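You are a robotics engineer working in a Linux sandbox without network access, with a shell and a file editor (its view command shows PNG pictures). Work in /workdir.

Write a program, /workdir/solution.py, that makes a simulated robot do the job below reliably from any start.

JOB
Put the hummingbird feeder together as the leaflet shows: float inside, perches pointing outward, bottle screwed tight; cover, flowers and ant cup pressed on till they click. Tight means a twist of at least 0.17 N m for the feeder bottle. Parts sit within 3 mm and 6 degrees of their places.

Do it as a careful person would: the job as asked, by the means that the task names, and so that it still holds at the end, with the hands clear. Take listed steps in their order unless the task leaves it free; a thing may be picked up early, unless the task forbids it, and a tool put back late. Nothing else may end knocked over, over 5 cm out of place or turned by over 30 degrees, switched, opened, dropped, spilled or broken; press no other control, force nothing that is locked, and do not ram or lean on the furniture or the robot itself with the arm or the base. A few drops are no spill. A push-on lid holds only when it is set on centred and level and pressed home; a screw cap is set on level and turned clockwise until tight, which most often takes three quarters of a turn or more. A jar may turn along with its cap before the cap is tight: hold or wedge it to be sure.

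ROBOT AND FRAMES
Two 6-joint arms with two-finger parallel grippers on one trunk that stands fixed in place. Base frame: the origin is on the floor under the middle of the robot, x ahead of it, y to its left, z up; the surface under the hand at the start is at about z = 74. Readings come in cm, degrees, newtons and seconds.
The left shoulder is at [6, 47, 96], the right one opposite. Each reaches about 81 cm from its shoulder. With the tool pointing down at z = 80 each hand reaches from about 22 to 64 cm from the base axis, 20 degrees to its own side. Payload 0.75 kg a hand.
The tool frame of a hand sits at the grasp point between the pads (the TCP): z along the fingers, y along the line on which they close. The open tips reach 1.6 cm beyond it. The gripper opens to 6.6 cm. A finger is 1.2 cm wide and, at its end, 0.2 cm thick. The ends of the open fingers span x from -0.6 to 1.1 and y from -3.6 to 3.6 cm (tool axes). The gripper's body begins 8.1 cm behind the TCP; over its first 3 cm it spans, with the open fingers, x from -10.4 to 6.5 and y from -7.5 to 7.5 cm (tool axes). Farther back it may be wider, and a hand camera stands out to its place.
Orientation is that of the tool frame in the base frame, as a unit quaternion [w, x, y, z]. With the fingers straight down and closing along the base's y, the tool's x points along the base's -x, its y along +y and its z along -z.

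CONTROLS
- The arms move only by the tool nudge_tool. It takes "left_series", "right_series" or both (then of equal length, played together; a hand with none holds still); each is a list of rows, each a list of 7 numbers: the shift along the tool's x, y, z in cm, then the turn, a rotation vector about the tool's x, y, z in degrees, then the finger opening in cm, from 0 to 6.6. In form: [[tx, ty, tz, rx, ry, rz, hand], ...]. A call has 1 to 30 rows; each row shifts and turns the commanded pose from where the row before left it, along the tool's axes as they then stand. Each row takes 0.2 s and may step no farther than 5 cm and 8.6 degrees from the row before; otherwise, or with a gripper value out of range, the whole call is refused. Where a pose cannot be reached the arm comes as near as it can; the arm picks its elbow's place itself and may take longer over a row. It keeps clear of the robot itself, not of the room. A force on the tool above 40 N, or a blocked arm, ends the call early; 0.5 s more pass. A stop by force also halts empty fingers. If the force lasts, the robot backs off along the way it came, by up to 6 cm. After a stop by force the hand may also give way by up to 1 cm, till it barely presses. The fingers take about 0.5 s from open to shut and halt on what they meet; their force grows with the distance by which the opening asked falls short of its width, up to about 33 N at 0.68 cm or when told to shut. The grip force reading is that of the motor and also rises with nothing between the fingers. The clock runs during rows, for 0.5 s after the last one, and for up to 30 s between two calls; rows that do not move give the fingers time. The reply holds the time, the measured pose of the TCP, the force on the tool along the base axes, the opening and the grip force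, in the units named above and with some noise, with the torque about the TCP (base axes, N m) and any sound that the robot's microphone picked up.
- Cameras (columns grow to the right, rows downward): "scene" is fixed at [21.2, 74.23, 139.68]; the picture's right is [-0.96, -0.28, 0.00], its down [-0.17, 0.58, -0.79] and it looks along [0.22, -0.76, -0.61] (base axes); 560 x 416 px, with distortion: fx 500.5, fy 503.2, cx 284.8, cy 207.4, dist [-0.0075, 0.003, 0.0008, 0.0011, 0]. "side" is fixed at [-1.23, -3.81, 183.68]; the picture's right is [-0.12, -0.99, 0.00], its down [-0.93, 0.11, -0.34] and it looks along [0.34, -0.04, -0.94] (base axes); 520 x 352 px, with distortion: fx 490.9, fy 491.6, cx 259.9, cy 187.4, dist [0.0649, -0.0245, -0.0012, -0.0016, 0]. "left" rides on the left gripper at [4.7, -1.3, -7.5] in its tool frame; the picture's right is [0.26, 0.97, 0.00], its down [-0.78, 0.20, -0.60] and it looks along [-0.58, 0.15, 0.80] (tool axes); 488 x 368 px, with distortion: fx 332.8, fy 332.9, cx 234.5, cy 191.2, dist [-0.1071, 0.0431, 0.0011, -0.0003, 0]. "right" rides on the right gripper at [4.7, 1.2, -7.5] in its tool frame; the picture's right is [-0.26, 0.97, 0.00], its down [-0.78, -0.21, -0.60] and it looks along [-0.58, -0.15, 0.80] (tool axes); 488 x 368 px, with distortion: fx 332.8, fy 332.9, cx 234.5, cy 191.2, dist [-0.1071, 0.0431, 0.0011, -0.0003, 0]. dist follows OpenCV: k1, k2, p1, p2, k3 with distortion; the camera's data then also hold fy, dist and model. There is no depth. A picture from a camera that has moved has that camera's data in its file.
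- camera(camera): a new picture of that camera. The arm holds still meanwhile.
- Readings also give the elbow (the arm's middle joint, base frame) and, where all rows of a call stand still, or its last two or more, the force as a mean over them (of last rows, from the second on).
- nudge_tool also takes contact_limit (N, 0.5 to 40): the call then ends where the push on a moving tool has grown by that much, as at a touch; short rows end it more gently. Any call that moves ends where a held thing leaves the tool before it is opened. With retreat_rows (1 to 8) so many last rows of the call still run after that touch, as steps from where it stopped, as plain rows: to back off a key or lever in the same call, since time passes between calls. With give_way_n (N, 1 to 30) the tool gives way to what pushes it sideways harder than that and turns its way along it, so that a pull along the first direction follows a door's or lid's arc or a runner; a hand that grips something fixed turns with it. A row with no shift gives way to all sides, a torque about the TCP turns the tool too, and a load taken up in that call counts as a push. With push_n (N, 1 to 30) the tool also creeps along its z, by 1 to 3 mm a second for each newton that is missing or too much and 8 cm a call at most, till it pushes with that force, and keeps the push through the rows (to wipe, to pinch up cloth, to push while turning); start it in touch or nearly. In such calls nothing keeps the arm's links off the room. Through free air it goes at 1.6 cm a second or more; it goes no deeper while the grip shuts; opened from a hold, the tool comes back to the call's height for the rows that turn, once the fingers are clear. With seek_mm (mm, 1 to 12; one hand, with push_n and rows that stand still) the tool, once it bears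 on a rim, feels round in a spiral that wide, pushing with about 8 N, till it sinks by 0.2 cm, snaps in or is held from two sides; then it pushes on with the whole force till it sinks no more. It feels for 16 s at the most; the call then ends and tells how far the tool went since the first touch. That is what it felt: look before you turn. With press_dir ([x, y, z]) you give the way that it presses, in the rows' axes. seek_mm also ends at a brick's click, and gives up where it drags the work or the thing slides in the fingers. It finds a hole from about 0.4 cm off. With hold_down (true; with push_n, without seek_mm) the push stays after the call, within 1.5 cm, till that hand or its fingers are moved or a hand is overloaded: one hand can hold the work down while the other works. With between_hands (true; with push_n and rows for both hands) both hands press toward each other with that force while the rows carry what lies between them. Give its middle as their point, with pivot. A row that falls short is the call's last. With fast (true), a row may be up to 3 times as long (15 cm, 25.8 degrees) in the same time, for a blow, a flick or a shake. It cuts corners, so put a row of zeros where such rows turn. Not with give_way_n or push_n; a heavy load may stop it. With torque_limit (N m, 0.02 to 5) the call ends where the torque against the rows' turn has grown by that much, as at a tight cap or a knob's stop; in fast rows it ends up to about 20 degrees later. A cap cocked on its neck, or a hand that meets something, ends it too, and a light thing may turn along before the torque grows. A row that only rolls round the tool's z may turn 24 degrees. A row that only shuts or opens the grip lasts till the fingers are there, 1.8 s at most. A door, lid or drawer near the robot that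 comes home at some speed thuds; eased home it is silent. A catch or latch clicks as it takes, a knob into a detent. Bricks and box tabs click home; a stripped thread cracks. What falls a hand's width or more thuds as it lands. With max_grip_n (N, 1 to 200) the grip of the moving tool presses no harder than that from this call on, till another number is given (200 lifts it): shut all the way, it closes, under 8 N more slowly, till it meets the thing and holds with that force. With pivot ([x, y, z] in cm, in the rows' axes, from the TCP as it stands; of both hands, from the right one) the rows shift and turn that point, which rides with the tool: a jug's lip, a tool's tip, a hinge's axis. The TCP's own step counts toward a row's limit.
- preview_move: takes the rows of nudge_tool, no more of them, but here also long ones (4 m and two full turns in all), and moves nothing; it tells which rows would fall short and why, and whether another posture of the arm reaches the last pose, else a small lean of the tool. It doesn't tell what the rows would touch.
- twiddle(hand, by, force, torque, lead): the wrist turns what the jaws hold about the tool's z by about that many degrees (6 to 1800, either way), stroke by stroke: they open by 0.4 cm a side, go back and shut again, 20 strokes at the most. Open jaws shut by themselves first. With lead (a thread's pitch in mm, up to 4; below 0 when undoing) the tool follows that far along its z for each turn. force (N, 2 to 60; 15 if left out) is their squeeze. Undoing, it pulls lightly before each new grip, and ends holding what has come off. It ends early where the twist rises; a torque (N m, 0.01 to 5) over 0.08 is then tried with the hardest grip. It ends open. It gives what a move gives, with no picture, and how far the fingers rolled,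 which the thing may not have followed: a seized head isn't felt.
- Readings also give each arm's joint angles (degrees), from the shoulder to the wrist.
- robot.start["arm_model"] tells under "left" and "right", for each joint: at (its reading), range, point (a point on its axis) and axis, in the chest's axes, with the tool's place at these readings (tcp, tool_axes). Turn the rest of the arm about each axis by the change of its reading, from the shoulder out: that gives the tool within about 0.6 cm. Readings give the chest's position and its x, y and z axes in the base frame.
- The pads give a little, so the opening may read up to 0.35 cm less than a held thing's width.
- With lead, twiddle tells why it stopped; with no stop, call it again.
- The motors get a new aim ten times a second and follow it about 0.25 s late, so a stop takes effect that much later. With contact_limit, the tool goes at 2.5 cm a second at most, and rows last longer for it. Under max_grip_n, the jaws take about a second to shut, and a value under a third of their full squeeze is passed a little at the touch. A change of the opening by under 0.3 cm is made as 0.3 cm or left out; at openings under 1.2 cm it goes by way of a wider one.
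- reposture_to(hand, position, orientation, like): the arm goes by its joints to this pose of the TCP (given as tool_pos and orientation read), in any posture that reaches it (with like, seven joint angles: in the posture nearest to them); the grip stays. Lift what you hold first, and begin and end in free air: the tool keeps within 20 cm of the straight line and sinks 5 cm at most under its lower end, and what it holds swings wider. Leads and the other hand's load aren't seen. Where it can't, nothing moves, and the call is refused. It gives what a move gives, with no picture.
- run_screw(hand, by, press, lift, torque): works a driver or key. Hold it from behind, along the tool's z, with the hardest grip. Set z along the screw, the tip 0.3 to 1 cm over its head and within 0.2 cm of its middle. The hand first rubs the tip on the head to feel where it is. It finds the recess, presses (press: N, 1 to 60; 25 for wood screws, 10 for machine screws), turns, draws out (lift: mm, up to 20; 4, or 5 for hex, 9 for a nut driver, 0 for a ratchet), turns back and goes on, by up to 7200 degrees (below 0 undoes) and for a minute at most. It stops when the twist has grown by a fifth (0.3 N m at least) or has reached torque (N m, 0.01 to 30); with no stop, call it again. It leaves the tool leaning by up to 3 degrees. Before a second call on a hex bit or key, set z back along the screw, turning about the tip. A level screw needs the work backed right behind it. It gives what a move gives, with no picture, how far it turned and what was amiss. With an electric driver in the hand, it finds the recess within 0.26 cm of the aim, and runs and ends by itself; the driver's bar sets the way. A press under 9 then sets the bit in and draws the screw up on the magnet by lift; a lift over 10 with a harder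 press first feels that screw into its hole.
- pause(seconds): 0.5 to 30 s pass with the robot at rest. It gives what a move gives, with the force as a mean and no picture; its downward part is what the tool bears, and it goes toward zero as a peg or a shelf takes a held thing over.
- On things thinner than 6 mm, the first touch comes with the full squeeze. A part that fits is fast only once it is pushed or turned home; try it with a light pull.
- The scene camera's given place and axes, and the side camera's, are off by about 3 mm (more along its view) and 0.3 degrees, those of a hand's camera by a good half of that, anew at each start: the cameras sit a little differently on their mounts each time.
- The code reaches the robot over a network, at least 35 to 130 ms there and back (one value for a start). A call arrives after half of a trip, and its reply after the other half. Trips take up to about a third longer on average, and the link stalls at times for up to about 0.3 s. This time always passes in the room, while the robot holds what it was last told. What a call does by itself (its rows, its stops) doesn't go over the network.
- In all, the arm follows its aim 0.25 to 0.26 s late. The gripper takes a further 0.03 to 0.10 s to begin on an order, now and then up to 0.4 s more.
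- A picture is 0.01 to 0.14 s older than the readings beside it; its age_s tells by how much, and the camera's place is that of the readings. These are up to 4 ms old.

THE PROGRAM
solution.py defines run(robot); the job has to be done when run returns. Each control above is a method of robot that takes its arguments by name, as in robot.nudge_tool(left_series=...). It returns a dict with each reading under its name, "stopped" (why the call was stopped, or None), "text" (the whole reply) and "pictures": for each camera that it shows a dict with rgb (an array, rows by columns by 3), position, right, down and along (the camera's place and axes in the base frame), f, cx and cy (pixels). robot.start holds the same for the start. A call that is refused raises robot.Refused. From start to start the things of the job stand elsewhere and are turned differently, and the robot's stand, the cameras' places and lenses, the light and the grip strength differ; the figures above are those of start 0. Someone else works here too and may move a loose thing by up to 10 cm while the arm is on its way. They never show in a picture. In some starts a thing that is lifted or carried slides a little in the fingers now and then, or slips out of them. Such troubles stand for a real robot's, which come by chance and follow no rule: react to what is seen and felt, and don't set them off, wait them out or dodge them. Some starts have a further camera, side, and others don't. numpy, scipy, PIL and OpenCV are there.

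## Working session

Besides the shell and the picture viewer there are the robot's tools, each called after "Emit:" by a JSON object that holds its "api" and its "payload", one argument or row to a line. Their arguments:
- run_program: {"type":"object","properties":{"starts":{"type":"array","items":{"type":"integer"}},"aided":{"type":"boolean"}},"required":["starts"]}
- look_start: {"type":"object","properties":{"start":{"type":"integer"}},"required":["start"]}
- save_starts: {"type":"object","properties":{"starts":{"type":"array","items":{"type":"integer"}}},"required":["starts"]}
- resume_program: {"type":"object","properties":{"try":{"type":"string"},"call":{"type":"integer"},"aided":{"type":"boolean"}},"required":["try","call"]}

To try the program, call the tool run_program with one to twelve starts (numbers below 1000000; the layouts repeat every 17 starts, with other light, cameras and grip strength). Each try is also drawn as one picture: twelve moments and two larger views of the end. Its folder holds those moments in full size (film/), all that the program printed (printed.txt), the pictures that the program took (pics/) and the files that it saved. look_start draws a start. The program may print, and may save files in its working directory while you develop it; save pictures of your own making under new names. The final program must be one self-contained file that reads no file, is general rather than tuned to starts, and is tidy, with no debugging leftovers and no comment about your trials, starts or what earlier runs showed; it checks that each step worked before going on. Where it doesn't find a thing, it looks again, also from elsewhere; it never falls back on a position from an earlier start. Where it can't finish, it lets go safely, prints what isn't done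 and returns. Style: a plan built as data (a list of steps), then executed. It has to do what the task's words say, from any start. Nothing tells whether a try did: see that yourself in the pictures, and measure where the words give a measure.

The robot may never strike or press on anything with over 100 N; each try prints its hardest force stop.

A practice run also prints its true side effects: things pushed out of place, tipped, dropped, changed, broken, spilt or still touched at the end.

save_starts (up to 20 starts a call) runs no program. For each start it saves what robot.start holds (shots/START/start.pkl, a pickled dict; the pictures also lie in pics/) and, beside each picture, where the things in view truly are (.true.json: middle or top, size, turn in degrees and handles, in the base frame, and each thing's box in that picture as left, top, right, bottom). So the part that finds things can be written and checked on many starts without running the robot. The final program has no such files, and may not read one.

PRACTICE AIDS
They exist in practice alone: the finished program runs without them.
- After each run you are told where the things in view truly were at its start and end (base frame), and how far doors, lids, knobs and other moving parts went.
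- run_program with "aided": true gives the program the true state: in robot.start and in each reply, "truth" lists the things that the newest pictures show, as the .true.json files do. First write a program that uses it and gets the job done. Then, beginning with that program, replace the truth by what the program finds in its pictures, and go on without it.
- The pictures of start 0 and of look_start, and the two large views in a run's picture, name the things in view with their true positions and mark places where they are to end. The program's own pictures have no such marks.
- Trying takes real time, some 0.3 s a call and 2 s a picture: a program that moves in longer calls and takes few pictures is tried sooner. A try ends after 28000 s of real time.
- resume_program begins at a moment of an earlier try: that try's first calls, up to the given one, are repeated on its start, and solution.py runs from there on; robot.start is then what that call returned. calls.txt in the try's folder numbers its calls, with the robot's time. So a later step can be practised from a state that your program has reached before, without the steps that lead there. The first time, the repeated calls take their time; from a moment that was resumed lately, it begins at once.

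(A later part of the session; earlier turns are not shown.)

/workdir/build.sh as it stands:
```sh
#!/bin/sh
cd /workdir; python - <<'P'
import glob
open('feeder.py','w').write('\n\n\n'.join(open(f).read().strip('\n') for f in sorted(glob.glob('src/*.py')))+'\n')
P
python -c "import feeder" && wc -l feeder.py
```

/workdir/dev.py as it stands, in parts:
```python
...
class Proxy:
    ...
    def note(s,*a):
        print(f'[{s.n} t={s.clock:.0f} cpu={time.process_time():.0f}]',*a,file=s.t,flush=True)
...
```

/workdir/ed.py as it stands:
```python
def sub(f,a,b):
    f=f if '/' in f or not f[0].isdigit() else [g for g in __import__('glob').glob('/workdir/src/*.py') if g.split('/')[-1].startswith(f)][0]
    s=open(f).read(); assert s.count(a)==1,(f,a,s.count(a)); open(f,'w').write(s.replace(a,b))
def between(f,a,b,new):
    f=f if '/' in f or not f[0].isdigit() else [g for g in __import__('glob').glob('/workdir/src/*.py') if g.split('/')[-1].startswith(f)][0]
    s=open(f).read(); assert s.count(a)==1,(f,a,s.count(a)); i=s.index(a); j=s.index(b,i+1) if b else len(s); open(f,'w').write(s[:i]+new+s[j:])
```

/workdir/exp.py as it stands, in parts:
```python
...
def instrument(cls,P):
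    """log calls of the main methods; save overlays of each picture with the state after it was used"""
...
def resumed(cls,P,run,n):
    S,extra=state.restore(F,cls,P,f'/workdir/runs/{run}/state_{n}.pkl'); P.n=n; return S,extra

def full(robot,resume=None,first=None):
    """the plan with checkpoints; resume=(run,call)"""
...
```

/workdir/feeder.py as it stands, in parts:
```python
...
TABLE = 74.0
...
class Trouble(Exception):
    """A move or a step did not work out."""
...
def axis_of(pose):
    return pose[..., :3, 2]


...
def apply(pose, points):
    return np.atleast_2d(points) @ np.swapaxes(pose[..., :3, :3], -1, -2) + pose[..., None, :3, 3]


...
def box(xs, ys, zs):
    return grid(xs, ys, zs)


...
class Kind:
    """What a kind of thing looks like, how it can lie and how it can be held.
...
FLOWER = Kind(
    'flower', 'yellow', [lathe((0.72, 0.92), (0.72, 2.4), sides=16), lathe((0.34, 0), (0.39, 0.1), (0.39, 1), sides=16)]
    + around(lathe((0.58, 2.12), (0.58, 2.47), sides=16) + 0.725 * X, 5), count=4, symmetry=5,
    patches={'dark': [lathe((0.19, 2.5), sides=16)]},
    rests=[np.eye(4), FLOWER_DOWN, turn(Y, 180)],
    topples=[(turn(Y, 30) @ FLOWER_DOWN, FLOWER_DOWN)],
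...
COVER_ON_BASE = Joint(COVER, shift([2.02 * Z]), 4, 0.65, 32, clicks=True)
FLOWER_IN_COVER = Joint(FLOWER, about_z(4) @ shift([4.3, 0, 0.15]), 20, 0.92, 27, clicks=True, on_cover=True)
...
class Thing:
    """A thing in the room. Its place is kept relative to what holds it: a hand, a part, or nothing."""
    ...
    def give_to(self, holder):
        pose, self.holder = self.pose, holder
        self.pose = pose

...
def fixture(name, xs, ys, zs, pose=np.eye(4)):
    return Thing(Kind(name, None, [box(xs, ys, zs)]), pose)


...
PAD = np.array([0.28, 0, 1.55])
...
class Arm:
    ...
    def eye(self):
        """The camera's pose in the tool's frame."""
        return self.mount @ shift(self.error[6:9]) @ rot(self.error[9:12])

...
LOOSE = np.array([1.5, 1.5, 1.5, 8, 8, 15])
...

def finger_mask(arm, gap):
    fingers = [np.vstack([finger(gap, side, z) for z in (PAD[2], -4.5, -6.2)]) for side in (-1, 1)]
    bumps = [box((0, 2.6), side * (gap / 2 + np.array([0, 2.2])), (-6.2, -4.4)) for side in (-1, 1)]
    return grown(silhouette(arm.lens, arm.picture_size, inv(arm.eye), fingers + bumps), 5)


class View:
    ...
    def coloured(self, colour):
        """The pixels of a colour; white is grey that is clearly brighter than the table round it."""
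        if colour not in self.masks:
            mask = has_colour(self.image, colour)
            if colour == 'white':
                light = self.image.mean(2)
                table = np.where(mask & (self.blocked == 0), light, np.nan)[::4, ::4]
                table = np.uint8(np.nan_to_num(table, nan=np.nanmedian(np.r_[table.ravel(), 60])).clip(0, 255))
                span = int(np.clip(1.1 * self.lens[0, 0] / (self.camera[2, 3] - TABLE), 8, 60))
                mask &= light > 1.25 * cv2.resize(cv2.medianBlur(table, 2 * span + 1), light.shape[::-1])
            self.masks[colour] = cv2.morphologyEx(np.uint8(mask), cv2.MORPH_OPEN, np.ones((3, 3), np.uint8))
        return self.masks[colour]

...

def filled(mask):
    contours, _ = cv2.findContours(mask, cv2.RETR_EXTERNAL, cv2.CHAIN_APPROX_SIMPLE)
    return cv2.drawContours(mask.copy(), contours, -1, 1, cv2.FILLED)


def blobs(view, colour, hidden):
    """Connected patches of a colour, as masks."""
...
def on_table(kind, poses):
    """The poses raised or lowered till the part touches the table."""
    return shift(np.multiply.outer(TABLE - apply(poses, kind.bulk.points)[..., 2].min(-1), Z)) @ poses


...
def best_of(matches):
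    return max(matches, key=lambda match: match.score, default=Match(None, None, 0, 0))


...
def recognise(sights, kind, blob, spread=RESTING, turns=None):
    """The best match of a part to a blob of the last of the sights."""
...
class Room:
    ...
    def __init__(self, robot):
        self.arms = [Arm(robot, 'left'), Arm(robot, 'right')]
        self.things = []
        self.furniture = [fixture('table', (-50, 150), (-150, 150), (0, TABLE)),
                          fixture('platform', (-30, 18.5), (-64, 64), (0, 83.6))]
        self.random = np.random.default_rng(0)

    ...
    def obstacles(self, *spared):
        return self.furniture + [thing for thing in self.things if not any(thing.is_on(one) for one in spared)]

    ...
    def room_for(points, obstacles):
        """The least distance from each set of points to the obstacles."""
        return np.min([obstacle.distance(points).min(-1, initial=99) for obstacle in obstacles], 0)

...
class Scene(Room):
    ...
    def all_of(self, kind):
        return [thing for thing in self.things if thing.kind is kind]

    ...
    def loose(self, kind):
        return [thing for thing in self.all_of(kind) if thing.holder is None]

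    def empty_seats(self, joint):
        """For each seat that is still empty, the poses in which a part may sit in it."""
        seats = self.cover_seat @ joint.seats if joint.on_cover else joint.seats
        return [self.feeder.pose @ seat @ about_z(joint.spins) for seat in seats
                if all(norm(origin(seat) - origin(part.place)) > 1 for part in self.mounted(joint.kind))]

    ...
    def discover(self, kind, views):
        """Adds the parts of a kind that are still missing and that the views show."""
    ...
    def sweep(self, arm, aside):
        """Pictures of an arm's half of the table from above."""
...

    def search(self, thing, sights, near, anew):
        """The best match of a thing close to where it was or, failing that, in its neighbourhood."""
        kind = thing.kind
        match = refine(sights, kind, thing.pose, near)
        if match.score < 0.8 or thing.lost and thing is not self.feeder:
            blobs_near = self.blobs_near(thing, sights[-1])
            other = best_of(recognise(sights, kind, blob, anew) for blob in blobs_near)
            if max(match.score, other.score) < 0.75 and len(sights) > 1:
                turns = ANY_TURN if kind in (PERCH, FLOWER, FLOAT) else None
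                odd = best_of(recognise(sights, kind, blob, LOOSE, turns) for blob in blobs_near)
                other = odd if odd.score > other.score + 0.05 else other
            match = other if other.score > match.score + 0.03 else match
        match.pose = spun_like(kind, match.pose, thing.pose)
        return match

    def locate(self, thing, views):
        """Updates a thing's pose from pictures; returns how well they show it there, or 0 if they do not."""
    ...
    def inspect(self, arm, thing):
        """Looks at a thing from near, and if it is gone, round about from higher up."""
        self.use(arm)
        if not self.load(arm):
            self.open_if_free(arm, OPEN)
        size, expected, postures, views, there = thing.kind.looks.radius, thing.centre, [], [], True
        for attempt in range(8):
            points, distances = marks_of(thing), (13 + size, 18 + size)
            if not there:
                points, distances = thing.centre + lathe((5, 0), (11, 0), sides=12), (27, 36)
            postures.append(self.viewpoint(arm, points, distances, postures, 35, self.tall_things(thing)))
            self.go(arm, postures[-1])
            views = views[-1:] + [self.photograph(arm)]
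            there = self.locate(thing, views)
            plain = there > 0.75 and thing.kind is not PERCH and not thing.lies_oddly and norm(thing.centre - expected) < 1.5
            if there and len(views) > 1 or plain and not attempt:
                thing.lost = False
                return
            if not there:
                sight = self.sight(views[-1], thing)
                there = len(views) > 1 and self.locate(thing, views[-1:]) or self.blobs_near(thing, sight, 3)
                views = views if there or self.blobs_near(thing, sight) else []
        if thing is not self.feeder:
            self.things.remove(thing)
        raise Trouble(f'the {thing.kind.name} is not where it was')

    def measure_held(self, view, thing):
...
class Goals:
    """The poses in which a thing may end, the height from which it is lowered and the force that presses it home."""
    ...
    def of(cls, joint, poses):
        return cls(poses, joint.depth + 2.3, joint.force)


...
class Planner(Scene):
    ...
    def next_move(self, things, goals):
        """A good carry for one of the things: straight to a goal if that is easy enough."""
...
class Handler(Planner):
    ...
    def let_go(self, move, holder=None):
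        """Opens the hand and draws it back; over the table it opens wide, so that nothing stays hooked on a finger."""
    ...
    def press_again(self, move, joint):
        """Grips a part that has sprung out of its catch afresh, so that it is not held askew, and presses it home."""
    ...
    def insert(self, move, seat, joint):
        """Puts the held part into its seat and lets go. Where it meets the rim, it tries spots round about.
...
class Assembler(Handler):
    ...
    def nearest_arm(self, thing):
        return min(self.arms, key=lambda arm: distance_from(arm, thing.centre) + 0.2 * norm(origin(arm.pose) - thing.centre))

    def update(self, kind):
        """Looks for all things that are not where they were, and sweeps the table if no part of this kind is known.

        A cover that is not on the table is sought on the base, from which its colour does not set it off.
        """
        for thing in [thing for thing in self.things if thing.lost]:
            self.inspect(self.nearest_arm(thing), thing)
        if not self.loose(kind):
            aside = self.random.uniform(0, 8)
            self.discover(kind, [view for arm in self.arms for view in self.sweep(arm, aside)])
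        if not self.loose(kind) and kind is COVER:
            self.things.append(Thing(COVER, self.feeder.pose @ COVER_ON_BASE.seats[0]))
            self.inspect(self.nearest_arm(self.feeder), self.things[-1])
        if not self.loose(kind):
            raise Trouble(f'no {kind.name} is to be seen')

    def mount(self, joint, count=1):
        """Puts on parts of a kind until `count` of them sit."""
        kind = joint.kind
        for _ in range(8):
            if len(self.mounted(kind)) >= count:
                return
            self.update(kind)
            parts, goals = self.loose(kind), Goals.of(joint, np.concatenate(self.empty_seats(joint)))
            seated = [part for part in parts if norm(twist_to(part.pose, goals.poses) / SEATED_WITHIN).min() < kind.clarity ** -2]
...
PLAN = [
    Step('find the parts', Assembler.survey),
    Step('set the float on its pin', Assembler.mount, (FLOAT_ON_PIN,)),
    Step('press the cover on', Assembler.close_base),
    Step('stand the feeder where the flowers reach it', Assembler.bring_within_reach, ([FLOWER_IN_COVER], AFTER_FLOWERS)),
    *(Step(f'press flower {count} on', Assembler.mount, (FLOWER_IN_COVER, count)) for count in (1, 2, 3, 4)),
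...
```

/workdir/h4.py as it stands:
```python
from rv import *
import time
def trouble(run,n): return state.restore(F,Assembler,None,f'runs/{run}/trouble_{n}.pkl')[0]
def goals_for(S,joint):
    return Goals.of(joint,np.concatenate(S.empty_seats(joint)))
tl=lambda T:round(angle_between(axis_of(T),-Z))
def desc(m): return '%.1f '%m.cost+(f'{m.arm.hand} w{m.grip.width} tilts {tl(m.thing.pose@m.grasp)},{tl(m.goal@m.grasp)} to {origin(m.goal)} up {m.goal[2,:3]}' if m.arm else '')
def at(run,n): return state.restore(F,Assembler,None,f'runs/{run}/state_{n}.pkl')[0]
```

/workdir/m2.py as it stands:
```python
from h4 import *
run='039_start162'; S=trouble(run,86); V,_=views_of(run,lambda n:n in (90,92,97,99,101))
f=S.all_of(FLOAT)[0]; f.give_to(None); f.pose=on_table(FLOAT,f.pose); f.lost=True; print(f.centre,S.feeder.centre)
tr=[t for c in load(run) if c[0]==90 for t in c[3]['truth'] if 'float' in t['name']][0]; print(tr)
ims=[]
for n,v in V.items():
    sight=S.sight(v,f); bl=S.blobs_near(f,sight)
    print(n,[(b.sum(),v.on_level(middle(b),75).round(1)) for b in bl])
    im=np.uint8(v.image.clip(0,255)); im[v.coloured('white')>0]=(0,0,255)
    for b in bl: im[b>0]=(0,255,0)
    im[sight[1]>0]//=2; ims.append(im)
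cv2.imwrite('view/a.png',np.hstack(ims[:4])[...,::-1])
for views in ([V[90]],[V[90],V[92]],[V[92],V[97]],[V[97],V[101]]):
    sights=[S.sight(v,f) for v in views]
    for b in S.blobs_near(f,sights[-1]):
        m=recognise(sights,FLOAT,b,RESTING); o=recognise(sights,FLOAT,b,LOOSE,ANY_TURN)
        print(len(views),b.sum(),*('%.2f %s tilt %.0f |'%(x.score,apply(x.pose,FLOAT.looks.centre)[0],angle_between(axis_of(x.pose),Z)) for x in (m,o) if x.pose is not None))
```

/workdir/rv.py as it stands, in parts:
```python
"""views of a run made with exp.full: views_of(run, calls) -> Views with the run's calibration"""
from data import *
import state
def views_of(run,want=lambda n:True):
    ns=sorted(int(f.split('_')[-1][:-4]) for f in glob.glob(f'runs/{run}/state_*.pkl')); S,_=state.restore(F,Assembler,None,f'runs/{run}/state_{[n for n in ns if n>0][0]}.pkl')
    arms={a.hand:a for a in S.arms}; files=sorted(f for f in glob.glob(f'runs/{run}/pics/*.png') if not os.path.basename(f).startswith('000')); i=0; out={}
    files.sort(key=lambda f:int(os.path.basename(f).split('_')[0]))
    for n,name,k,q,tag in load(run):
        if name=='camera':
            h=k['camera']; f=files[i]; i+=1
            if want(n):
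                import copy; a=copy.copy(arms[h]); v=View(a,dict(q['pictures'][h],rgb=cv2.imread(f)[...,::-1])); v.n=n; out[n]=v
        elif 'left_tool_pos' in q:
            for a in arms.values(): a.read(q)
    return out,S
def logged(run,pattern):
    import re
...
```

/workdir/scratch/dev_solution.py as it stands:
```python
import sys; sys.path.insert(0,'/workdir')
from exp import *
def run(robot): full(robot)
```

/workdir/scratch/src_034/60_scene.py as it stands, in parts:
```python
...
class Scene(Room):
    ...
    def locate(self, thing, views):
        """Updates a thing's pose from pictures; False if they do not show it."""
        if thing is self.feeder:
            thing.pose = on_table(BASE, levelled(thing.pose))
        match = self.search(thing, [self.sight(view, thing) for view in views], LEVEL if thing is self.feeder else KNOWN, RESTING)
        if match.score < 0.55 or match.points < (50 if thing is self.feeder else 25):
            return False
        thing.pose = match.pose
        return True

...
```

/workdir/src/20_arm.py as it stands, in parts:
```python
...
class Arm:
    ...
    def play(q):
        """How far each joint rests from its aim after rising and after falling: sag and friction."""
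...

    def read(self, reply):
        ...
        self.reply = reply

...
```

```bash
cd /workdir && python - <<'E'
from ed import *
sub('50',"""        self.furniture = [fixture('table', (-50, 150), (-150, 150), (0, TABLE)),
                          fixture('platform', (-30, 18.5), (-64, 64), (0, 83.6))]
""","""        trunk = [box((-30, 18.5), (-64, 64), (0, 83.6))] + [arm.shoulder + box((-8, 8), (-8, 8), (-20, 7)) for arm in self.arms]
        self.furniture = [fixture('table', (-50, 150), (-150, 150), (0, TABLE)), Thing(Kind('trunk', None, trunk), np.eye(4))]
""")
sub('30','''"""The pixels of a colour; white is grey that is clearly brighter than the table round it."""''',
'''"""The pixels of a colour; white is grey that is clearly brighter than the table round it, or amid red."""''')
sub('30',"""                mask &= light > 1.25 * cv2.resize(cv2.medianBlur(table, 2 * span + 1), light.shape[::-1])
""","""                table = cv2.resize(cv2.medianBlur(table, 2 * span + 1), light.shape[::-1])
                mask &= light > np.where(filled(self.coloured('red')), 0.5, 1.25) * table
""")
t='''def filled(mask):
    contours, _ = cv2.findContours(mask, cv2.RETR_EXTERNAL, cv2.CHAIN_APPROX_SIMPLE)
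    return cv2.drawContours(mask.copy(), contours, -1, 1, cv2.FILLED)


'''
sub('35',t,'')
sub('30','def finger_mask(',t+'def finger_mask(')
sub('60',"""                odd = best_of(recognise(sights, kind, blob, LOOSE, turns) for blob in blobs_near)
""","""                odd = [recognise(sights, kind, blob, LOOSE, turns) for blob in blobs_near]
                odd = best_of(match for match in odd if match.score and self.is_borne(thing, match.pose))
""")
sub('60',"""    def search(self, thing, sights, near, anew):""","""    def is_borne(self, thing, pose):
        \"\"\"Whether a thing in this pose would have anything to lie on.\"\"\"
        return self.room_for(apply(pose, thing.kind.bulk.points)[None], self.obstacles(thing))[0] < 1.2

    def search(self, thing, sights, near, anew):""")
sub('60','''"""Looks at a thing from near, and if it is gone, round about from higher up."""''','''"""Looks at a thing from near, and if it is gone, round about from higher up; one that is not found is forgotten."""''')
sub('60',"""        if thing is not self.feeder:
            self.things.remove(thing)
        raise Trouble(f'the {thing.kind.name} is not where it was')
""","""        if thing is self.feeder:
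            raise Trouble(f'the {thing.kind.name} is not where it was')
        self.things.remove(thing)
""")
between('90','    def update(self, kind):','    def mount(','''    def look_for_lost(self):
        for thing in [thing for thing in self.things if thing.lost]:
            self.inspect(self.nearest_arm(thing), thing)

    def update(self, kind):
        """Looks for all that is not where it was; if no part of this kind is left, all over the table and on the feeder."""
        self.look_for_lost()
        if not self.loose(kind):
            aside = self.random.uniform(0, 8)
            self.discover(kind, [view for arm in self.arms for view in self.sweep(arm, aside)])
            self.look_for_lost()
        if not self.loose(kind):
            self.things.append(Thing(kind, self.feeder.pose @ COVER_ON_BASE.seats[0]))
            self.things[-1].lost = True
            self.look_for_lost()
        if not self.loose(kind):
            raise Trouble(f'no {kind.name} is to be seen')

''')
E
./build.sh; python m2.py
```

```text
2217 feeder.py
[38.23 16.25 74.98] [40.06 20.19 75.32]
{'name': 'feeder float', 'centre': [42.2, 19.7, 76.2], 'size': [4.2, 4.0, 1.8], 'yaw': -68.0, 'tilt': 29, 'foot_top_z': [74.0, 78.3]}
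90 [(np.uint64(1388), array([33.9, 28.7, 75. ])), (np.uint64(2946), array([42.2, 20.4, 75. ]))]
92 [(np.uint64(706), array([31. ,  4.9, 75. ])), (np.uint64(811), array([22.5, 17. , 75. ])), (np.uint64(950), array([42. , 20.1, 75. ])), (np.uint64(492), array([27.7, 22.8, 75. ]))]
97 [(np.uint64(55), array([31.4,  5. , 75. ])), (np.uint64(1103), array([42.4, 20.3, 75. ]))]
99 [(np.uint64(436), array([42.8, 19.8, 75. ])), (np.uint64(107), array([43.4, 26.9, 75. ]))]
101 [(np.uint64(818), array([42., 20., 75.])), (np.uint64(876), array([33. ,  7.8, 75. ]))]
1 1388 0.43 [33.05 28.75 75.15] tilt 133 | 0.49 [33.66 28.94 75.06] tilt 108 |
1 2946 0.52 [43.05 20.51 74.9 ] tilt 0 | 0.95 [41.77 20.06 76.5 ] tilt 28 |
2 706 0.36 [31.1   4.08 74.9 ] tilt 180 | 0.46 [29.79  7.78 82.73] tilt 86 |
2 811 0.49 [23.29 17.36 75.15] tilt 133 | 0.61 [23.76 17.84 81.35] tilt 103 |
2 950 0.44 [42.46 20.37 74.9 ] tilt 0 | 0.90 [41.92 20.1  76.31] tilt 27 |
2 492 0.39 [27.27 22.77 75.15] tilt 133 | 0.36 [27.65 21.19 80.76] tilt 71 |
2 55
2 1103 0.48 [42.15 20.09 74.9 ] tilt 180 | 0.93 [42.04 20.07 76.26] tilt 27 |
2 818 0.46 [41.87 20.08 75.15] tilt 133 | 0.93 [42.1  20.08 76.19] tilt 27 |
2 876
```

View /workdir/view/a.png

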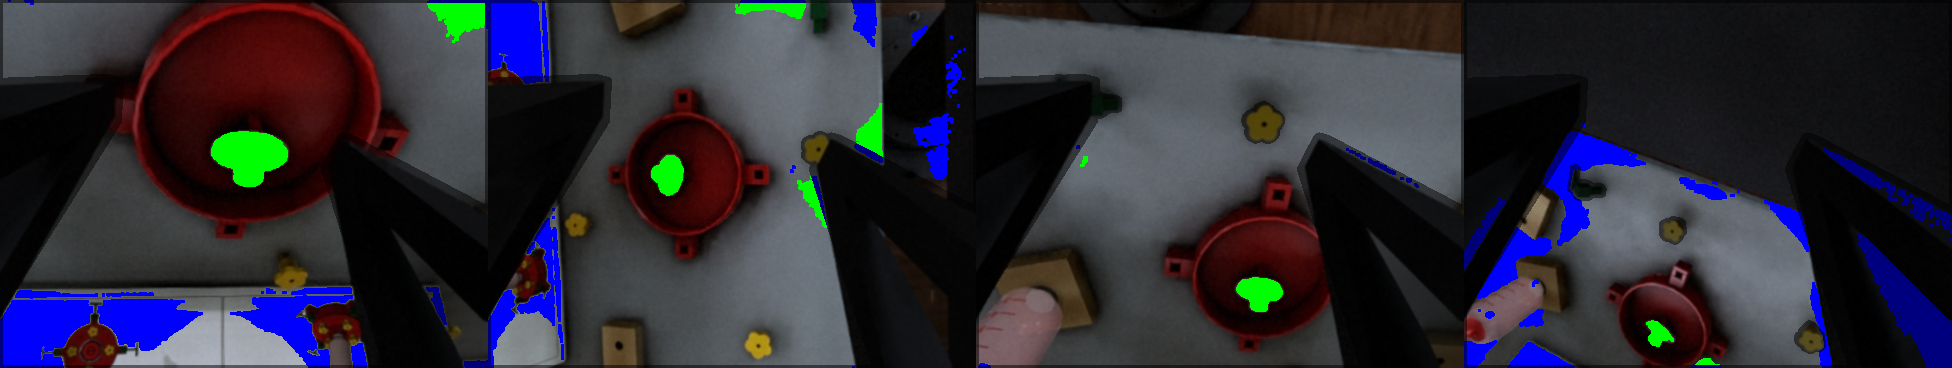

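```bash
cd /workdir && python - <<'E'
from ed import *
sub('60',"self.obstacles(thing))[0] < 1.2","self.obstacles(thing))[0] < 2")
E
./build.sh; cp runs/039_start162/trouble_86.pkl runs/039_start162/state_86.pkl
cat > e6.py <<'E'
from exp import *
def go(robot):
    if robot.start['clock']<200:
        F.PLAN[:]=F.PLAN[:3]; return full(robot,('039_start162',86))
    P=Proxy(robot); instrument(Assembler,P); S,_=resumed(Assembler,P,'039_start164',141); P.n=268; J=FLOWER_IN_COVER
    m=S.next_move(S.loose(FLOWER),Goals.of(J,np.concatenate(S.empty_seats(J)))); arm=m.arm
    for a in S.arms: a.read(robot.start); a.aim=a.q-np.mean(a.play(a.q),0)
    arm.aim=arm.q-arm.play(arm.q)[0]; arm.tip=PAD+1.7*Z; m.thing.pose=m.goal; S.let_go(m,S.feeder)
    S.press_again(m,J); P.note(dict(arm.sounds))
E
cat > solution.py <<'E'
import sys; sys.path.insert(0,'/workdir')
from e6 import *
def run(robot): go(robot)
E
```

```text
2217 feeder.py
```

Emit:
{"api": "resume_program", "payload": {
  "try": "039_start164",
  "call": 268,
  "aided": true
}}

```text
start 164: the program ran to its end; ended at 376 s after 18 calls; force stops 0; side effects: none; picture: runs/043_start164/film.png
truly, at the start (base frame, cm): feeder base middle [39.2, 1.9, 75.3], turned -136.0 degrees; feeder float middle [36.4, 26.9, 74.9], turned -102.0 degrees; feeder perch middle [38.1, -23.6, 75.3], turned 166.0 degrees; feeder perch middle [60.3, -17.8, 74.5], turned 157.0 degrees; feeder perch middle [36.0, -40.1, 74.5], turned -83.0 degrees; feeder perch middle [53.8, -27.1, 74.5], turned -89.0 degrees; feeder cover middle [32.6, 43.5, 75.5], turned -149.0 degrees; feeder flower middle [26.3, 23.4, 75.2], turned 151.0 degrees; feeder flower middle [57.3, 41.4, 75.2], turned -146.0 degrees; feeder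 flower middle [24.1, 3.4, 75.2], turned 174.0 degrees; feeder flower middle [37.9, 18.8, 75.2], turned -107.0 degrees; feeder bottle middle [46.1, -15.5, 80.3], turned -90.0 degrees; ant cup middle [45.6, -27.5, 75.9], turned 105.0 degrees; perch block middle [33.8, -22.8, 74.9], turned -100.0 degrees; bottle block middle [46.1, -15.5, 74.9], turned -90.0 degrees; flower block middle [48.5, 29.0, 74.8], turned -90.0 degrees
truly, at the end (base frame, cm): feeder base middle [39.5, 1.7, 75.3], turned -135.0 degrees; feeder float middle [39.5, 1.6, 75.3], turned 51.0 degrees; feeder perch middle [38.1, -23.6, 75.3], turned 166.0 degrees; feeder perch middle [60.3, -17.8, 74.5], turned 157.0 degrees; feeder perch middle [36.0, -40.1, 74.5], turned -83.0 degrees; feeder perch middle [53.8, -27.1, 74.5], turned -89.0 degrees; feeder cover middle [39.5, 1.7, 77.5], turned -45.0 degrees; feeder flower middle [26.3, 23.4, 75.2], turned 151.0 degrees; feeder flower middle [57.3, 41.4, 75.2], turned -146.0 degrees; feeder flower middle [36.5, -1.3, 77.5], turned 47.0 degrees; feeder flower middle [37.9, 18.8, 75.2], turned -107.0 degrees; feeder bottle middle [46.1, -15.5, 80.3], turned -90.0 degrees; ant cup middle [45.6, -27.5, 75.9], turned 105.0 degrees; bottle block middle [46.1, -15.5, 74.9], turned -90.0 degrees; perch block middle [33.8, -22.8, 74.9], turned -100.0 degrees; feeder leaflet middle [65.3, 8.3, 87.3], turned -90.0 degrees
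```

Emit:
{"api": "resume_program", "payload": {
  "try": "039_start162",
  "call": 86,
  "aided": true
}}

```text
start 162: the program crashed; ended at 162 s after 0 calls; force stops 0; side effects: none; picture: runs/044_start162/film.png
truly, at the start (base frame, cm): feeder base middle [40.2, 19.8, 75.3], turned -92.0 degrees; feeder float middle [46.2, 61.9, 74.9], turned 80.0 degrees; feeder perch middle [58.2, -9.3, 74.5], turned 98.0 degrees; feeder perch middle [27.6, -11.6, 75.3], turned -17.0 degrees; feeder perch middle [27.0, 5.0, 74.5], turned -91.0 degrees; feeder perch middle [40.7, -11.3, 74.5], turned 139.0 degrees; feeder cover middle [38.0, 50.1, 75.5], turned -177.0 degrees; feeder flower middle [33.2, 36.1, 75.2], turned -61.0 degrees; feeder flower middle [63.0, 45.2, 75.2], turned -115.0 degrees; feeder flower middle [27.4, 18.2, 75.2], turned 38.0 degrees; feeder flower middle [52.5, 24.9, 75.2], turned 61.0 degrees; feeder bottle middle [44.1, 0.8, 80.3], turned -74.0 degrees; ant cup middle [51.5, -15.8, 75.9], turned 176.0 degrees; perch block middle [31.2, -9.6, 74.9], turned -105.0 degrees; bottle block middle [44.1, 0.8, 74.9], turned -74.0 degrees; flower block middle [48.5, 44.0, 74.8], turned -90.0 degrees
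truly, at the end (base frame, cm): feeder base middle [40.2, 19.8, 75.3], turned -92.0 degrees; feeder float middle [42.2, 19.7, 76.2], turned -68.0 degrees; feeder perch middle [58.2, -9.3, 74.5], turned 98.0 degrees; feeder perch middle [27.6, -11.6, 75.3], turned -17.0 degrees; feeder perch middle [27.0, 5.0, 74.5], turned -91.0 degrees; feeder perch middle [40.7, -11.3, 74.5], turned 139.0 degrees; feeder cover middle [38.0, 50.1, 75.5], turned -177.0 degrees; feeder flower middle [33.2, 36.1, 75.2], turned -61.0 degrees; feeder flower middle [63.0, 45.2, 75.2], turned -115.0 degrees; feeder flower middle [27.4, 18.2, 75.2], turned 38.0 degrees; feeder flower middle [52.5, 24.9, 75.2], turned 61.0 degrees; feeder bottle middle [44.1, 0.8, 80.3], turned -74.0 degrees; ant cup middle [51.5, -15.8, 75.9], turned 176.0 degrees; bottle block middle [44.1, 0.8, 74.9], turned -74.0 degrees; feeder leaflet middle [66.0, 20.1, 87.3], turned -90.0 degrees; perch block middle [31.2, -9.6, 74.9], turned -105.0 degrees
Traceback (most recent call last):
  File "solution.py", line 3, in run
    def run(robot): go(robot)
                    ~~^^^^^^^
  File "/workdir/e6.py", line 4, in go
    F.PLAN[:]=F.PLAN[:3]; return full(robot,('039_start162',86))
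                                 ~~~~^^^^^^^^^^^^^^^^^^^^^^^^^^^
  File "/workdir/exp.py", line 82, in full
    P=Proxy(robot); instrument(Assembler,P); S=Assembler(P); i0=0
                                               ~~~~~~~~~^^^
  File "/workdir/feeder.py", line 1984, in __init__
    super().__init__(robot)
    ~~~~~~~~~~~~~~~~^^^^^^^
  File "/workdir/feeder.py", line 1773, in __init__
    super().__init__(robot)
    ~~~~~~~~~~~~~~~~^^^^^^^
  File "/workdir/feeder.py", line 1515, in __init__
    super().__init__(robot)
    ~~~~~~~~~~~~~~~~^^^^^^^
  File "/workdir/feeder.py", line 1231, in __init__
    super().__init__(robot)
    ~~~~~~~~~~~~~~~~^^^^^^^
  File "/workdir/feeder.py", line 1070, in __init__
    self.arms = [Arm(robot, 'left'), Arm(robot, 'right')]
                 ~~~^^^^^^^^^^^^^^^
  File "/workdir/feeder.py", line 388, in __init__
    lens = robot.start['pictures'][hand]
           ~~~~~~~~~~~~~~~~~~~~~~~^^^^^^
KeyError: 'left'
```

```bash
cd /workdir && cut -c1-500 runs/043_start164/log.txt; cut -c1-260 runs/044_start162/log.txt
```

```text
[268 t=354 cpu=4] MOVE next_move 0.1 flower right w 2.48 tilts 0 0 from [23.77  3.49 75.23] up [ 0. -0.  1.] to [35.73 -1.13 76.22] 
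[272 t=361 cpu=4] locate feeder 0.9132356021932662 [ 0.12 -0.13  0.06  0.24  0.15  0.11] score 0.91 share 0.84 pts 330 ERR [-0.5  0.   0.1] tilt 0/0
[276 t=366 cpu=4] grip right 2.33 [1.  0.1 0.2] 33.2
[283 t=373 cpu=4] SINK -0.14 snapped 1 0.02,0.10,-0.03/-2,-4,7 0.02,0.11,-0.04/-2,-5,11 0.01,0.11,-0.04/-2,-2,11 0.01,0.11,-0.05/-1,-3,15 0.01,0.12,-0.06/0,-0,16 0.00,0.04,-0.14/-2,-2,18 0.02,0.03,-0.13/-4,-5,5
[286 t=376 cpu=5] {'None': 36, 'snap': 1}
```

```bash
cd /workdir && sed -i 's/    P=Proxy(robot); instrument(Assembler,P); S=Assembler(P); i0=0/    P=Proxy(robot); instrument(Assembler,P); S,i0=(None if resume else Assembler(P)),0/' exp.py
```

```text
(no output)
```

Emit:
{"api": "resume_program", "payload": {
  "try": "039_start162",
  "call": 86,
  "aided": true
}}

```text
start 162: the program ran to its end; ended at 262 s after 83 calls; force stops 0; side effects: none; picture: runs/045_start162/film.png
truly, at the start (base frame, cm): feeder base middle [40.2, 19.8, 75.3], turned -92.0 degrees; feeder float middle [46.2, 61.9, 74.9], turned 80.0 degrees; feeder perch middle [58.2, -9.3, 74.5], turned 98.0 degrees; feeder perch middle [27.6, -11.6, 75.3], turned -17.0 degrees; feeder perch middle [27.0, 5.0, 74.5], turned -91.0 degrees; feeder perch middle [40.7, -11.3, 74.5], turned 139.0 degrees; feeder cover middle [38.0, 50.1, 75.5], turned -177.0 degrees; feeder flower middle [33.2, 36.1, 75.2], turned -61.0 degrees; feeder flower middle [63.0, 45.2, 75.2], turned -115.0 degrees; feeder flower middle [27.4, 18.2, 75.2], turned 38.0 degrees; feeder flower middle [52.5, 24.9, 75.2], turned 61.0 degrees; feeder bottle middle [44.1, 0.8, 80.3], turned -74.0 degrees; ant cup middle [51.5, -15.8, 75.9], turned 176.0 degrees; perch block middle [31.2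, -9.6, 74.9], turned -105.0 degrees; bottle block middle [44.1, 0.8, 74.9], turned -74.0 degrees; flower block middle [48.5, 44.0, 74.8], turned -90.0 degrees
truly, at the end (base frame, cm): feeder base middle [40.2, 19.7, 75.3], turned -92.0 degrees; feeder float middle [40.2, 19.7, 75.3], turned 155.0 degrees; feeder perch middle [58.2, -9.3, 74.5], turned 98.0 degrees; feeder perch middle [27.6, -11.6, 75.3], turned -17.0 degrees; feeder perch middle [27.0, 5.0, 74.5], turned -91.0 degrees; feeder perch middle [40.7, -11.3, 74.5], turned 139.0 degrees; feeder cover middle [40.2, 19.7, 77.5], turned 88.0 degrees; feeder flower middle [33.2, 36.1, 75.2], turned -61.0 degrees; feeder flower middle [63.0, 45.2, 75.2], turned -115.0 degrees; feeder flower middle [27.4, 18.2, 75.2], turned 38.0 degrees; feeder flower middle [52.5, 24.9, 75.2], turned 61.0 degrees; feeder bottle middle [44.1, 0.8, 80.3], turned -74.0 degrees; ant cup middle [51.5, -15.8, 75.9], turned 176.0 degrees; bottle block middle [44.1, 0.8, 74.9], turned -74.0 degrees; perch block middle [31.2, -9.6, 74.9], turned -105.0 degrees; feeder leaflet middle [66.0, 20.1, 87.3], turned -90.0 degrees
done
```

```bash
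cd /workdir && cut -c1-260 runs/045_start162/log.txt; cp scratch/dev_solution.py solution.py
```

```text
[86 t=163 cpu=0] STEP 1 set the float on its pin
[87 t=163 cpu=0] grip left 1.39 [ 0.4 -0.2 -0.7] 31.9
[90 t=168 cpu=1] measure_held float 0.80/100 [ 0.02  0.   -0.14  0.56  0.18  0.12]  ERR [-0.1  0.2  0.2] tilt 0/1
[98 t=176 cpu=1] locate float 0.9749818709209572 [ 0.04  0.07  0.04 -0.03  0.16 -0.07] score 0.97 share 1.00 pts 126 ERR [-0.   0.3  0. ] tilt 0/0
[98 t=176 cpu=4] MOVE next_move 0.1 float left w 1.45 tilts 0 0 from [30.85 12.48 74.94] up [ 0. -0.  1.] to [40.06 20.19 74.42] 
[100 t=181 cpu=4] locate float 0.9694038796861377 [-0.13 -0.02  0.05 -0.23  0.34  0.22] score 0.97 share 0.99 pts 147 ERR [-0.2  0.3  0.1] tilt 1/0
[103 t=183 cpu=5] locate float 0.8820733660223343 [ 0.05  0.01 -0.04  0.24  0.2  -0.17] score 0.88 share 0.82 pts 244 ERR [-0.1  0.3  0. ] tilt 1/0
[105 t=186 cpu=5] grip left 1.39 [ 0.  -0.6  6. ] 32.2
[107 t=187 cpu=5] measure_held float 0.78/103 [ 0.02 -0.08  0.03  0.24 -0.48  0.13]  ERR [-0.1  0.3  0.1] tilt 0/0
[109 t=194 cpu=5] measure_held float 0.87/115 [0.06 0.01 0.05 0.09 0.09 0.2 ]  ERR [-0.1  0.4  0.1] tilt 3/3
[109 t=194 cpu=5] locate base 0.9807360350492881 [ 0.03  0.04  0.03 -0.06 -0.03  0.13] score 0.98 share 0.97 pts 192 ERR [-0.1  0.4  0.1] tilt 0/0
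[112 t=196 cpu=5] measure_held float 0.84/110 [0.01 0.01 0.01 0.02 0.17 0.14]  ERR [-0.1  0.4  0.1] tilt 0/1
[112 t=196 cpu=5] locate base 0.9432315654371866 [-0.01  0.01 -0.04 -0.05 -0.01  0.02] score 0.94 share 0.89 pts 183 ERR [-0.1  0.4  0. ] tilt 0/0
[129 t=212 cpu=6] SINK 0.13 snapped 0 -0.19,-0.03,2.33/-2,1,1 -0.14,0.12,2.13/-2,1,1 -0.02,0.04,1.97/-0,0,0 -0.07,0.09,1.74/-0,0,0 -0.07,0.09,1.44/-0,0,0 -0.03,-0.03,1.12/-0,-1,1 -0.08,0.01,0.89/0,-0,0 -0.12,0.07,0.61/-0,1,1 -0.08,0.01,0.41/0,0,1 -0.02,-0.03,0
[133 t=215 cpu=6] locate base 0.974004150649645 [-0.1   0.06  0.06  0.07  0.01 -0.03] score 0.97 share 0.95 pts 297 ERR [-0.1  0.5  0.1] tilt 0/0
[133 t=215 cpu=6] sits float True [ 0.  0.  0. -0. -0. -0.] share 0.98 pts 155 ERR [-0.1  0.5  0.1] tilt 0/0
[133 t=215 cpu=6] STEP 2 press the cover on
[133 t=215 cpu=8] MOVE next_move 0.0 cover left w 3.9 tilts 0 0 from [37.6  50.46 75.55] up [0. 0. 1.] to [39.98 20.3  76.09] 
[136 t=225 cpu=8] locate cover 0.978553900396978 [-0.01 -0.07  0.07 -0.62  0.34 -0.12] score 0.98 share 0.97 pts 315 ERR [-0.4  0.3  0.1] tilt 1/0
[139 t=228 cpu=8] locate cover 0.9744097833915454 [-0.01  0.01 -0.03  0.26  0.37  0.09] score 0.97 share 0.96 pts 507 ERR [-0.4  0.3  0.1] tilt 1/0
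[141 t=230 cpu=8] grip left 3.92 [0.  1.4 4.7] 32.3
[143 t=232 cpu=8] measure_held cover 0.85/166 [ 0.09 -0.03  0.03 -0.17 -0.59 -0.1 ]  ERR [-0.4  0.3  0.1] tilt 1/0
[145 t=236 cpu=9] measure_held cover 0.74/110 [-0.    0.04  0.01  0.05 -0.19 -0.05]  ERR [-0.3  0.2  0.2] tilt 10/10
[145 t=236 cpu=9] locate base 0.9912419300033979 [ 0.02 -0.13 -0.08  0.1   0.05 -0.09] score 0.99 share 0.99 pts 107 ERR [-0.1  0.4 -0. ] tilt 0/0
[148 t=240 cpu=9] measure_held cover 1.00/118 [0.   0.02 0.   0.1  0.06 0.17]  ERR [-0.2  0.5  0.1] tilt 0/1
[148 t=240 cpu=9] locate base 0 [ 0.    0.    0.01 -0.02  0.03  0.  ] score 0.97 share 0.96 pts 49 ERR [-0.1  0.4  0. ] tilt 0/0
[164 t=255 cpu=9] SINK -0.03 snapped 1 -0.09,0.09,0.79/-1,1,-0 -0.03,0.01,0.43/-1,1,2 0.01,-0.01,0.23/-2,1,4 0.05,-0.03,0.22/-2,1,7 0.05,-0.03,0.20/-5,4,13 0.05,-0.04,0.18/-1,2,13 0.07,-0.05,0.17/-2,2,16 0.06,-0.04,0.18/-1,1,14 0.06,-0.03,0.17/-1,1,18 0.06,-0.
[169 t=262 cpu=9] locate feeder 0.9278740452999122 [ 0.11 -0.05  0.07  0.13  0.07 -0.07] score 0.93 share 0.88 pts 431 ERR [-0.1  0.4  0.1] tilt 0/0
[169 t=262 cpu=9] locate feeder 0.9311414169792018 [ 0.   -0.    0.    0.01 -0.03  0.03] score 0.93 share 0.88 pts 434 ERR [-0.1  0.4  0.1] tilt 0/0
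[169 t=262 cpu=9] locate feeder 0.9351978049949168 [-0.   -0.    0.   -0.01  0.01  0.02] score 0.94 share 0.89 pts 438 ERR [-0.1  0.4  0.1] tilt 0/0
[169 t=262 cpu=9] DONE
```

```bash
cd /workdir && cat > m4.py <<'E'
from h4 import *
run='039_start162'; S=trouble(run,86); V,_=views_of(run,lambda n:n in (90,92,97,99,101))
f=S.all_of(FLOAT)[0]; f.give_to(None); f.pose=on_table(FLOAT,f.pose); f.lost=True; S.move=None
print(S.locate(f,[V[90]]),f.centre); print(S.locate(f,[V[90],V[92]]),f.centre,axis_of(f.pose)); f.lost=False
m=S.next_move([f],goals_for(S,FLOAT_ON_PIN)); print(desc(m),m.rest is not None)
print(S.locate(f,[V[90]]),f.centre,axis_of(f.pose))
E
python m4.py; cat dry.py | head -60
(python dry.py 033_start45 030_start31 030_start34 030_start35 030_start36 030_start37 030_start39 030_start41 > scratch/dry_f1.txt 2>&1 &) ; (python dry.py 030_start42 030_start46 033_start32 033_start33 033_start38 033_start40 033_start43 033_start44 033_start47 > scratch/dry_f2.txt 2>&1 &)
```

```text
0 [38.23 16.25 74.98]
0.9001688310874727 [41.92 20.1  76.31] [ 0.45 -0.1   0.89]
0.6 left w1.45 tilts 13,15 to [40.06 20.19 74.42] up [ 0. -0.  1.] False
0.9315431055300651 [41.86 20.09 76.37] [ 0.45 -0.09  0.89]
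"""dry.py run... : plans the whole job offline from the state after the survey (no physics); 'mix' = random new layouts"""
import os; os.environ['OMP_NUM_THREADS']=os.environ['OPENBLAS_NUM_THREADS']='1'
from h4 import *
DET=[]
def first_state(r):
    f=sorted(glob.glob(f'runs/{r}/state_*.pkl'),key=lambda s:int(s.split('_')[-1][:-4]))[1]
    return state.restore(F,Assembler,None,f)[0]
def teleport(S,arm,pose):
    q=arm.solve(pose)
    if np.isnan(q).any(): raise Trouble('unreachable')
    if not S.route(arm,arm.q,q): p=S.detour(arm,q); DET.append(len(p))
    arm.q=q
def carry(S,m,lift):
    arm,t=m.arm,m.thing
    for a in S.arms:
        if a is not arm: a.gap=OPEN; teleport(S,a,shift([30,55*a.side,102])@DOWN)
    arm.gap=m.grip.gap; teleport(S,arm,t.pose@m.grasp@shift(-HOVER*Z)); arm.q=arm.solve(t.pose@m.grasp); t.give_to(arm); arm.gap=m.grip.width
    arm.q=arm.solve(shift(3*Z)@arm.pose); teleport(S,arm,shift(lift*Z)@m.goal@m.grasp); arm.q=arm.solve(m.goal@m.grasp); t.give_to(None); arm.q=arm.solve(arm.pose@shift(-HOVER*Z))
def dry(S):
    out=[]
    def mount(j,n):
        for _ in range(8):
            if len(S.mounted(j.kind))>=n: return
            g=goals_for(S,j); m=S.next_move(S.loose(j.kind),g); m=m if m.arm else S.clearing(S.loose(j.kind),g); t=m.thing
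            if t is None: raise Trouble('no move for '+j.kind.name)
            out.append('%s%s%d/%d%s'%(t.kind.name[:3],m.arm.hand[0].upper(),tl(t.pose@m.grasp),tl(m.goal@m.grasp),'' if m.rest is None else '>'))
            carry(S,m,3 if m.rest is not None else g.lift)
            if m.rest is None: t.give_to(S.feeder)
            else: t.pose=m.rest
        raise Trouble('endless')
    try:
        for step in PLAN[1:]:
            a=step.action
            if a is Assembler.mount: mount(step.arguments[0],(step.arguments+(1,))[1])
            elif a is Assembler.close_base:
                mount(COVER_ON_BASE,1); S.things=[t for t in S.things if t.holder is not S.feeder]; S.cover_seat=COVER_ON_BASE.seats[0]; S.feeder.kind=covered_base(S.cover_seat)
            elif a is Assembler.bring_within_reach:
                j,later,gain=(step.arguments+((),6)[len(step.arguments)-1:]); m=S.better_site(j,later)
                if m.cost<=-gain: out.append('[%.0f %s %d/%d ->%.0f,%.0f]'%(m.cost,m.arm.hand[0].upper(),tl(m.thing.pose@m.grasp),tl(m.goal@m.grasp),*m.goal[:2,3])); carry(S,m,3)
            elif a is Assembler.tighten_bottle:
                arm=min(S.arms,key=lambda arm:distance_from(arm,S.feeder.centre)); out.append('screw%.0f'%distance_from(arm,S.feeder.centre))
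                for h in (OVER_BOTTLE,LOW_ON_BOTTLE):
                    q=arm.solve(S.feeder.pose@shift(h*Z)@about_z(72)@DOWN); q=q[np.isfinite(q[:,0])]
                    if len(q)<55: raise Trouble('screw unreachable')
                    c=S.clearance(arm,q,OPEN,S.obstacles(S.feeder)).min()
                    if c<.5: out.append('TIGHT%.1f'%c)
                S.mounted(BOTTLE)[0].place=shift(-.75*Z)@BOTTLE_IN_NECK.seats[0]
    except Trouble as e: out.append('!!! %s (%s)'%(e,step.name))
    out.append('detours %s'%DET); DET.clear()
    return ' '.join(out)
if __name__=='__main__':
    for r in sys.argv[1:]:
        S=first_state(r); t0=time.time(); c=S.feeder.centre
        print(r,'base %.0f,%.0f'%(c[0],c[1]),dry(S),'%.0fs'%(time.time()-t0),flush=True)
```

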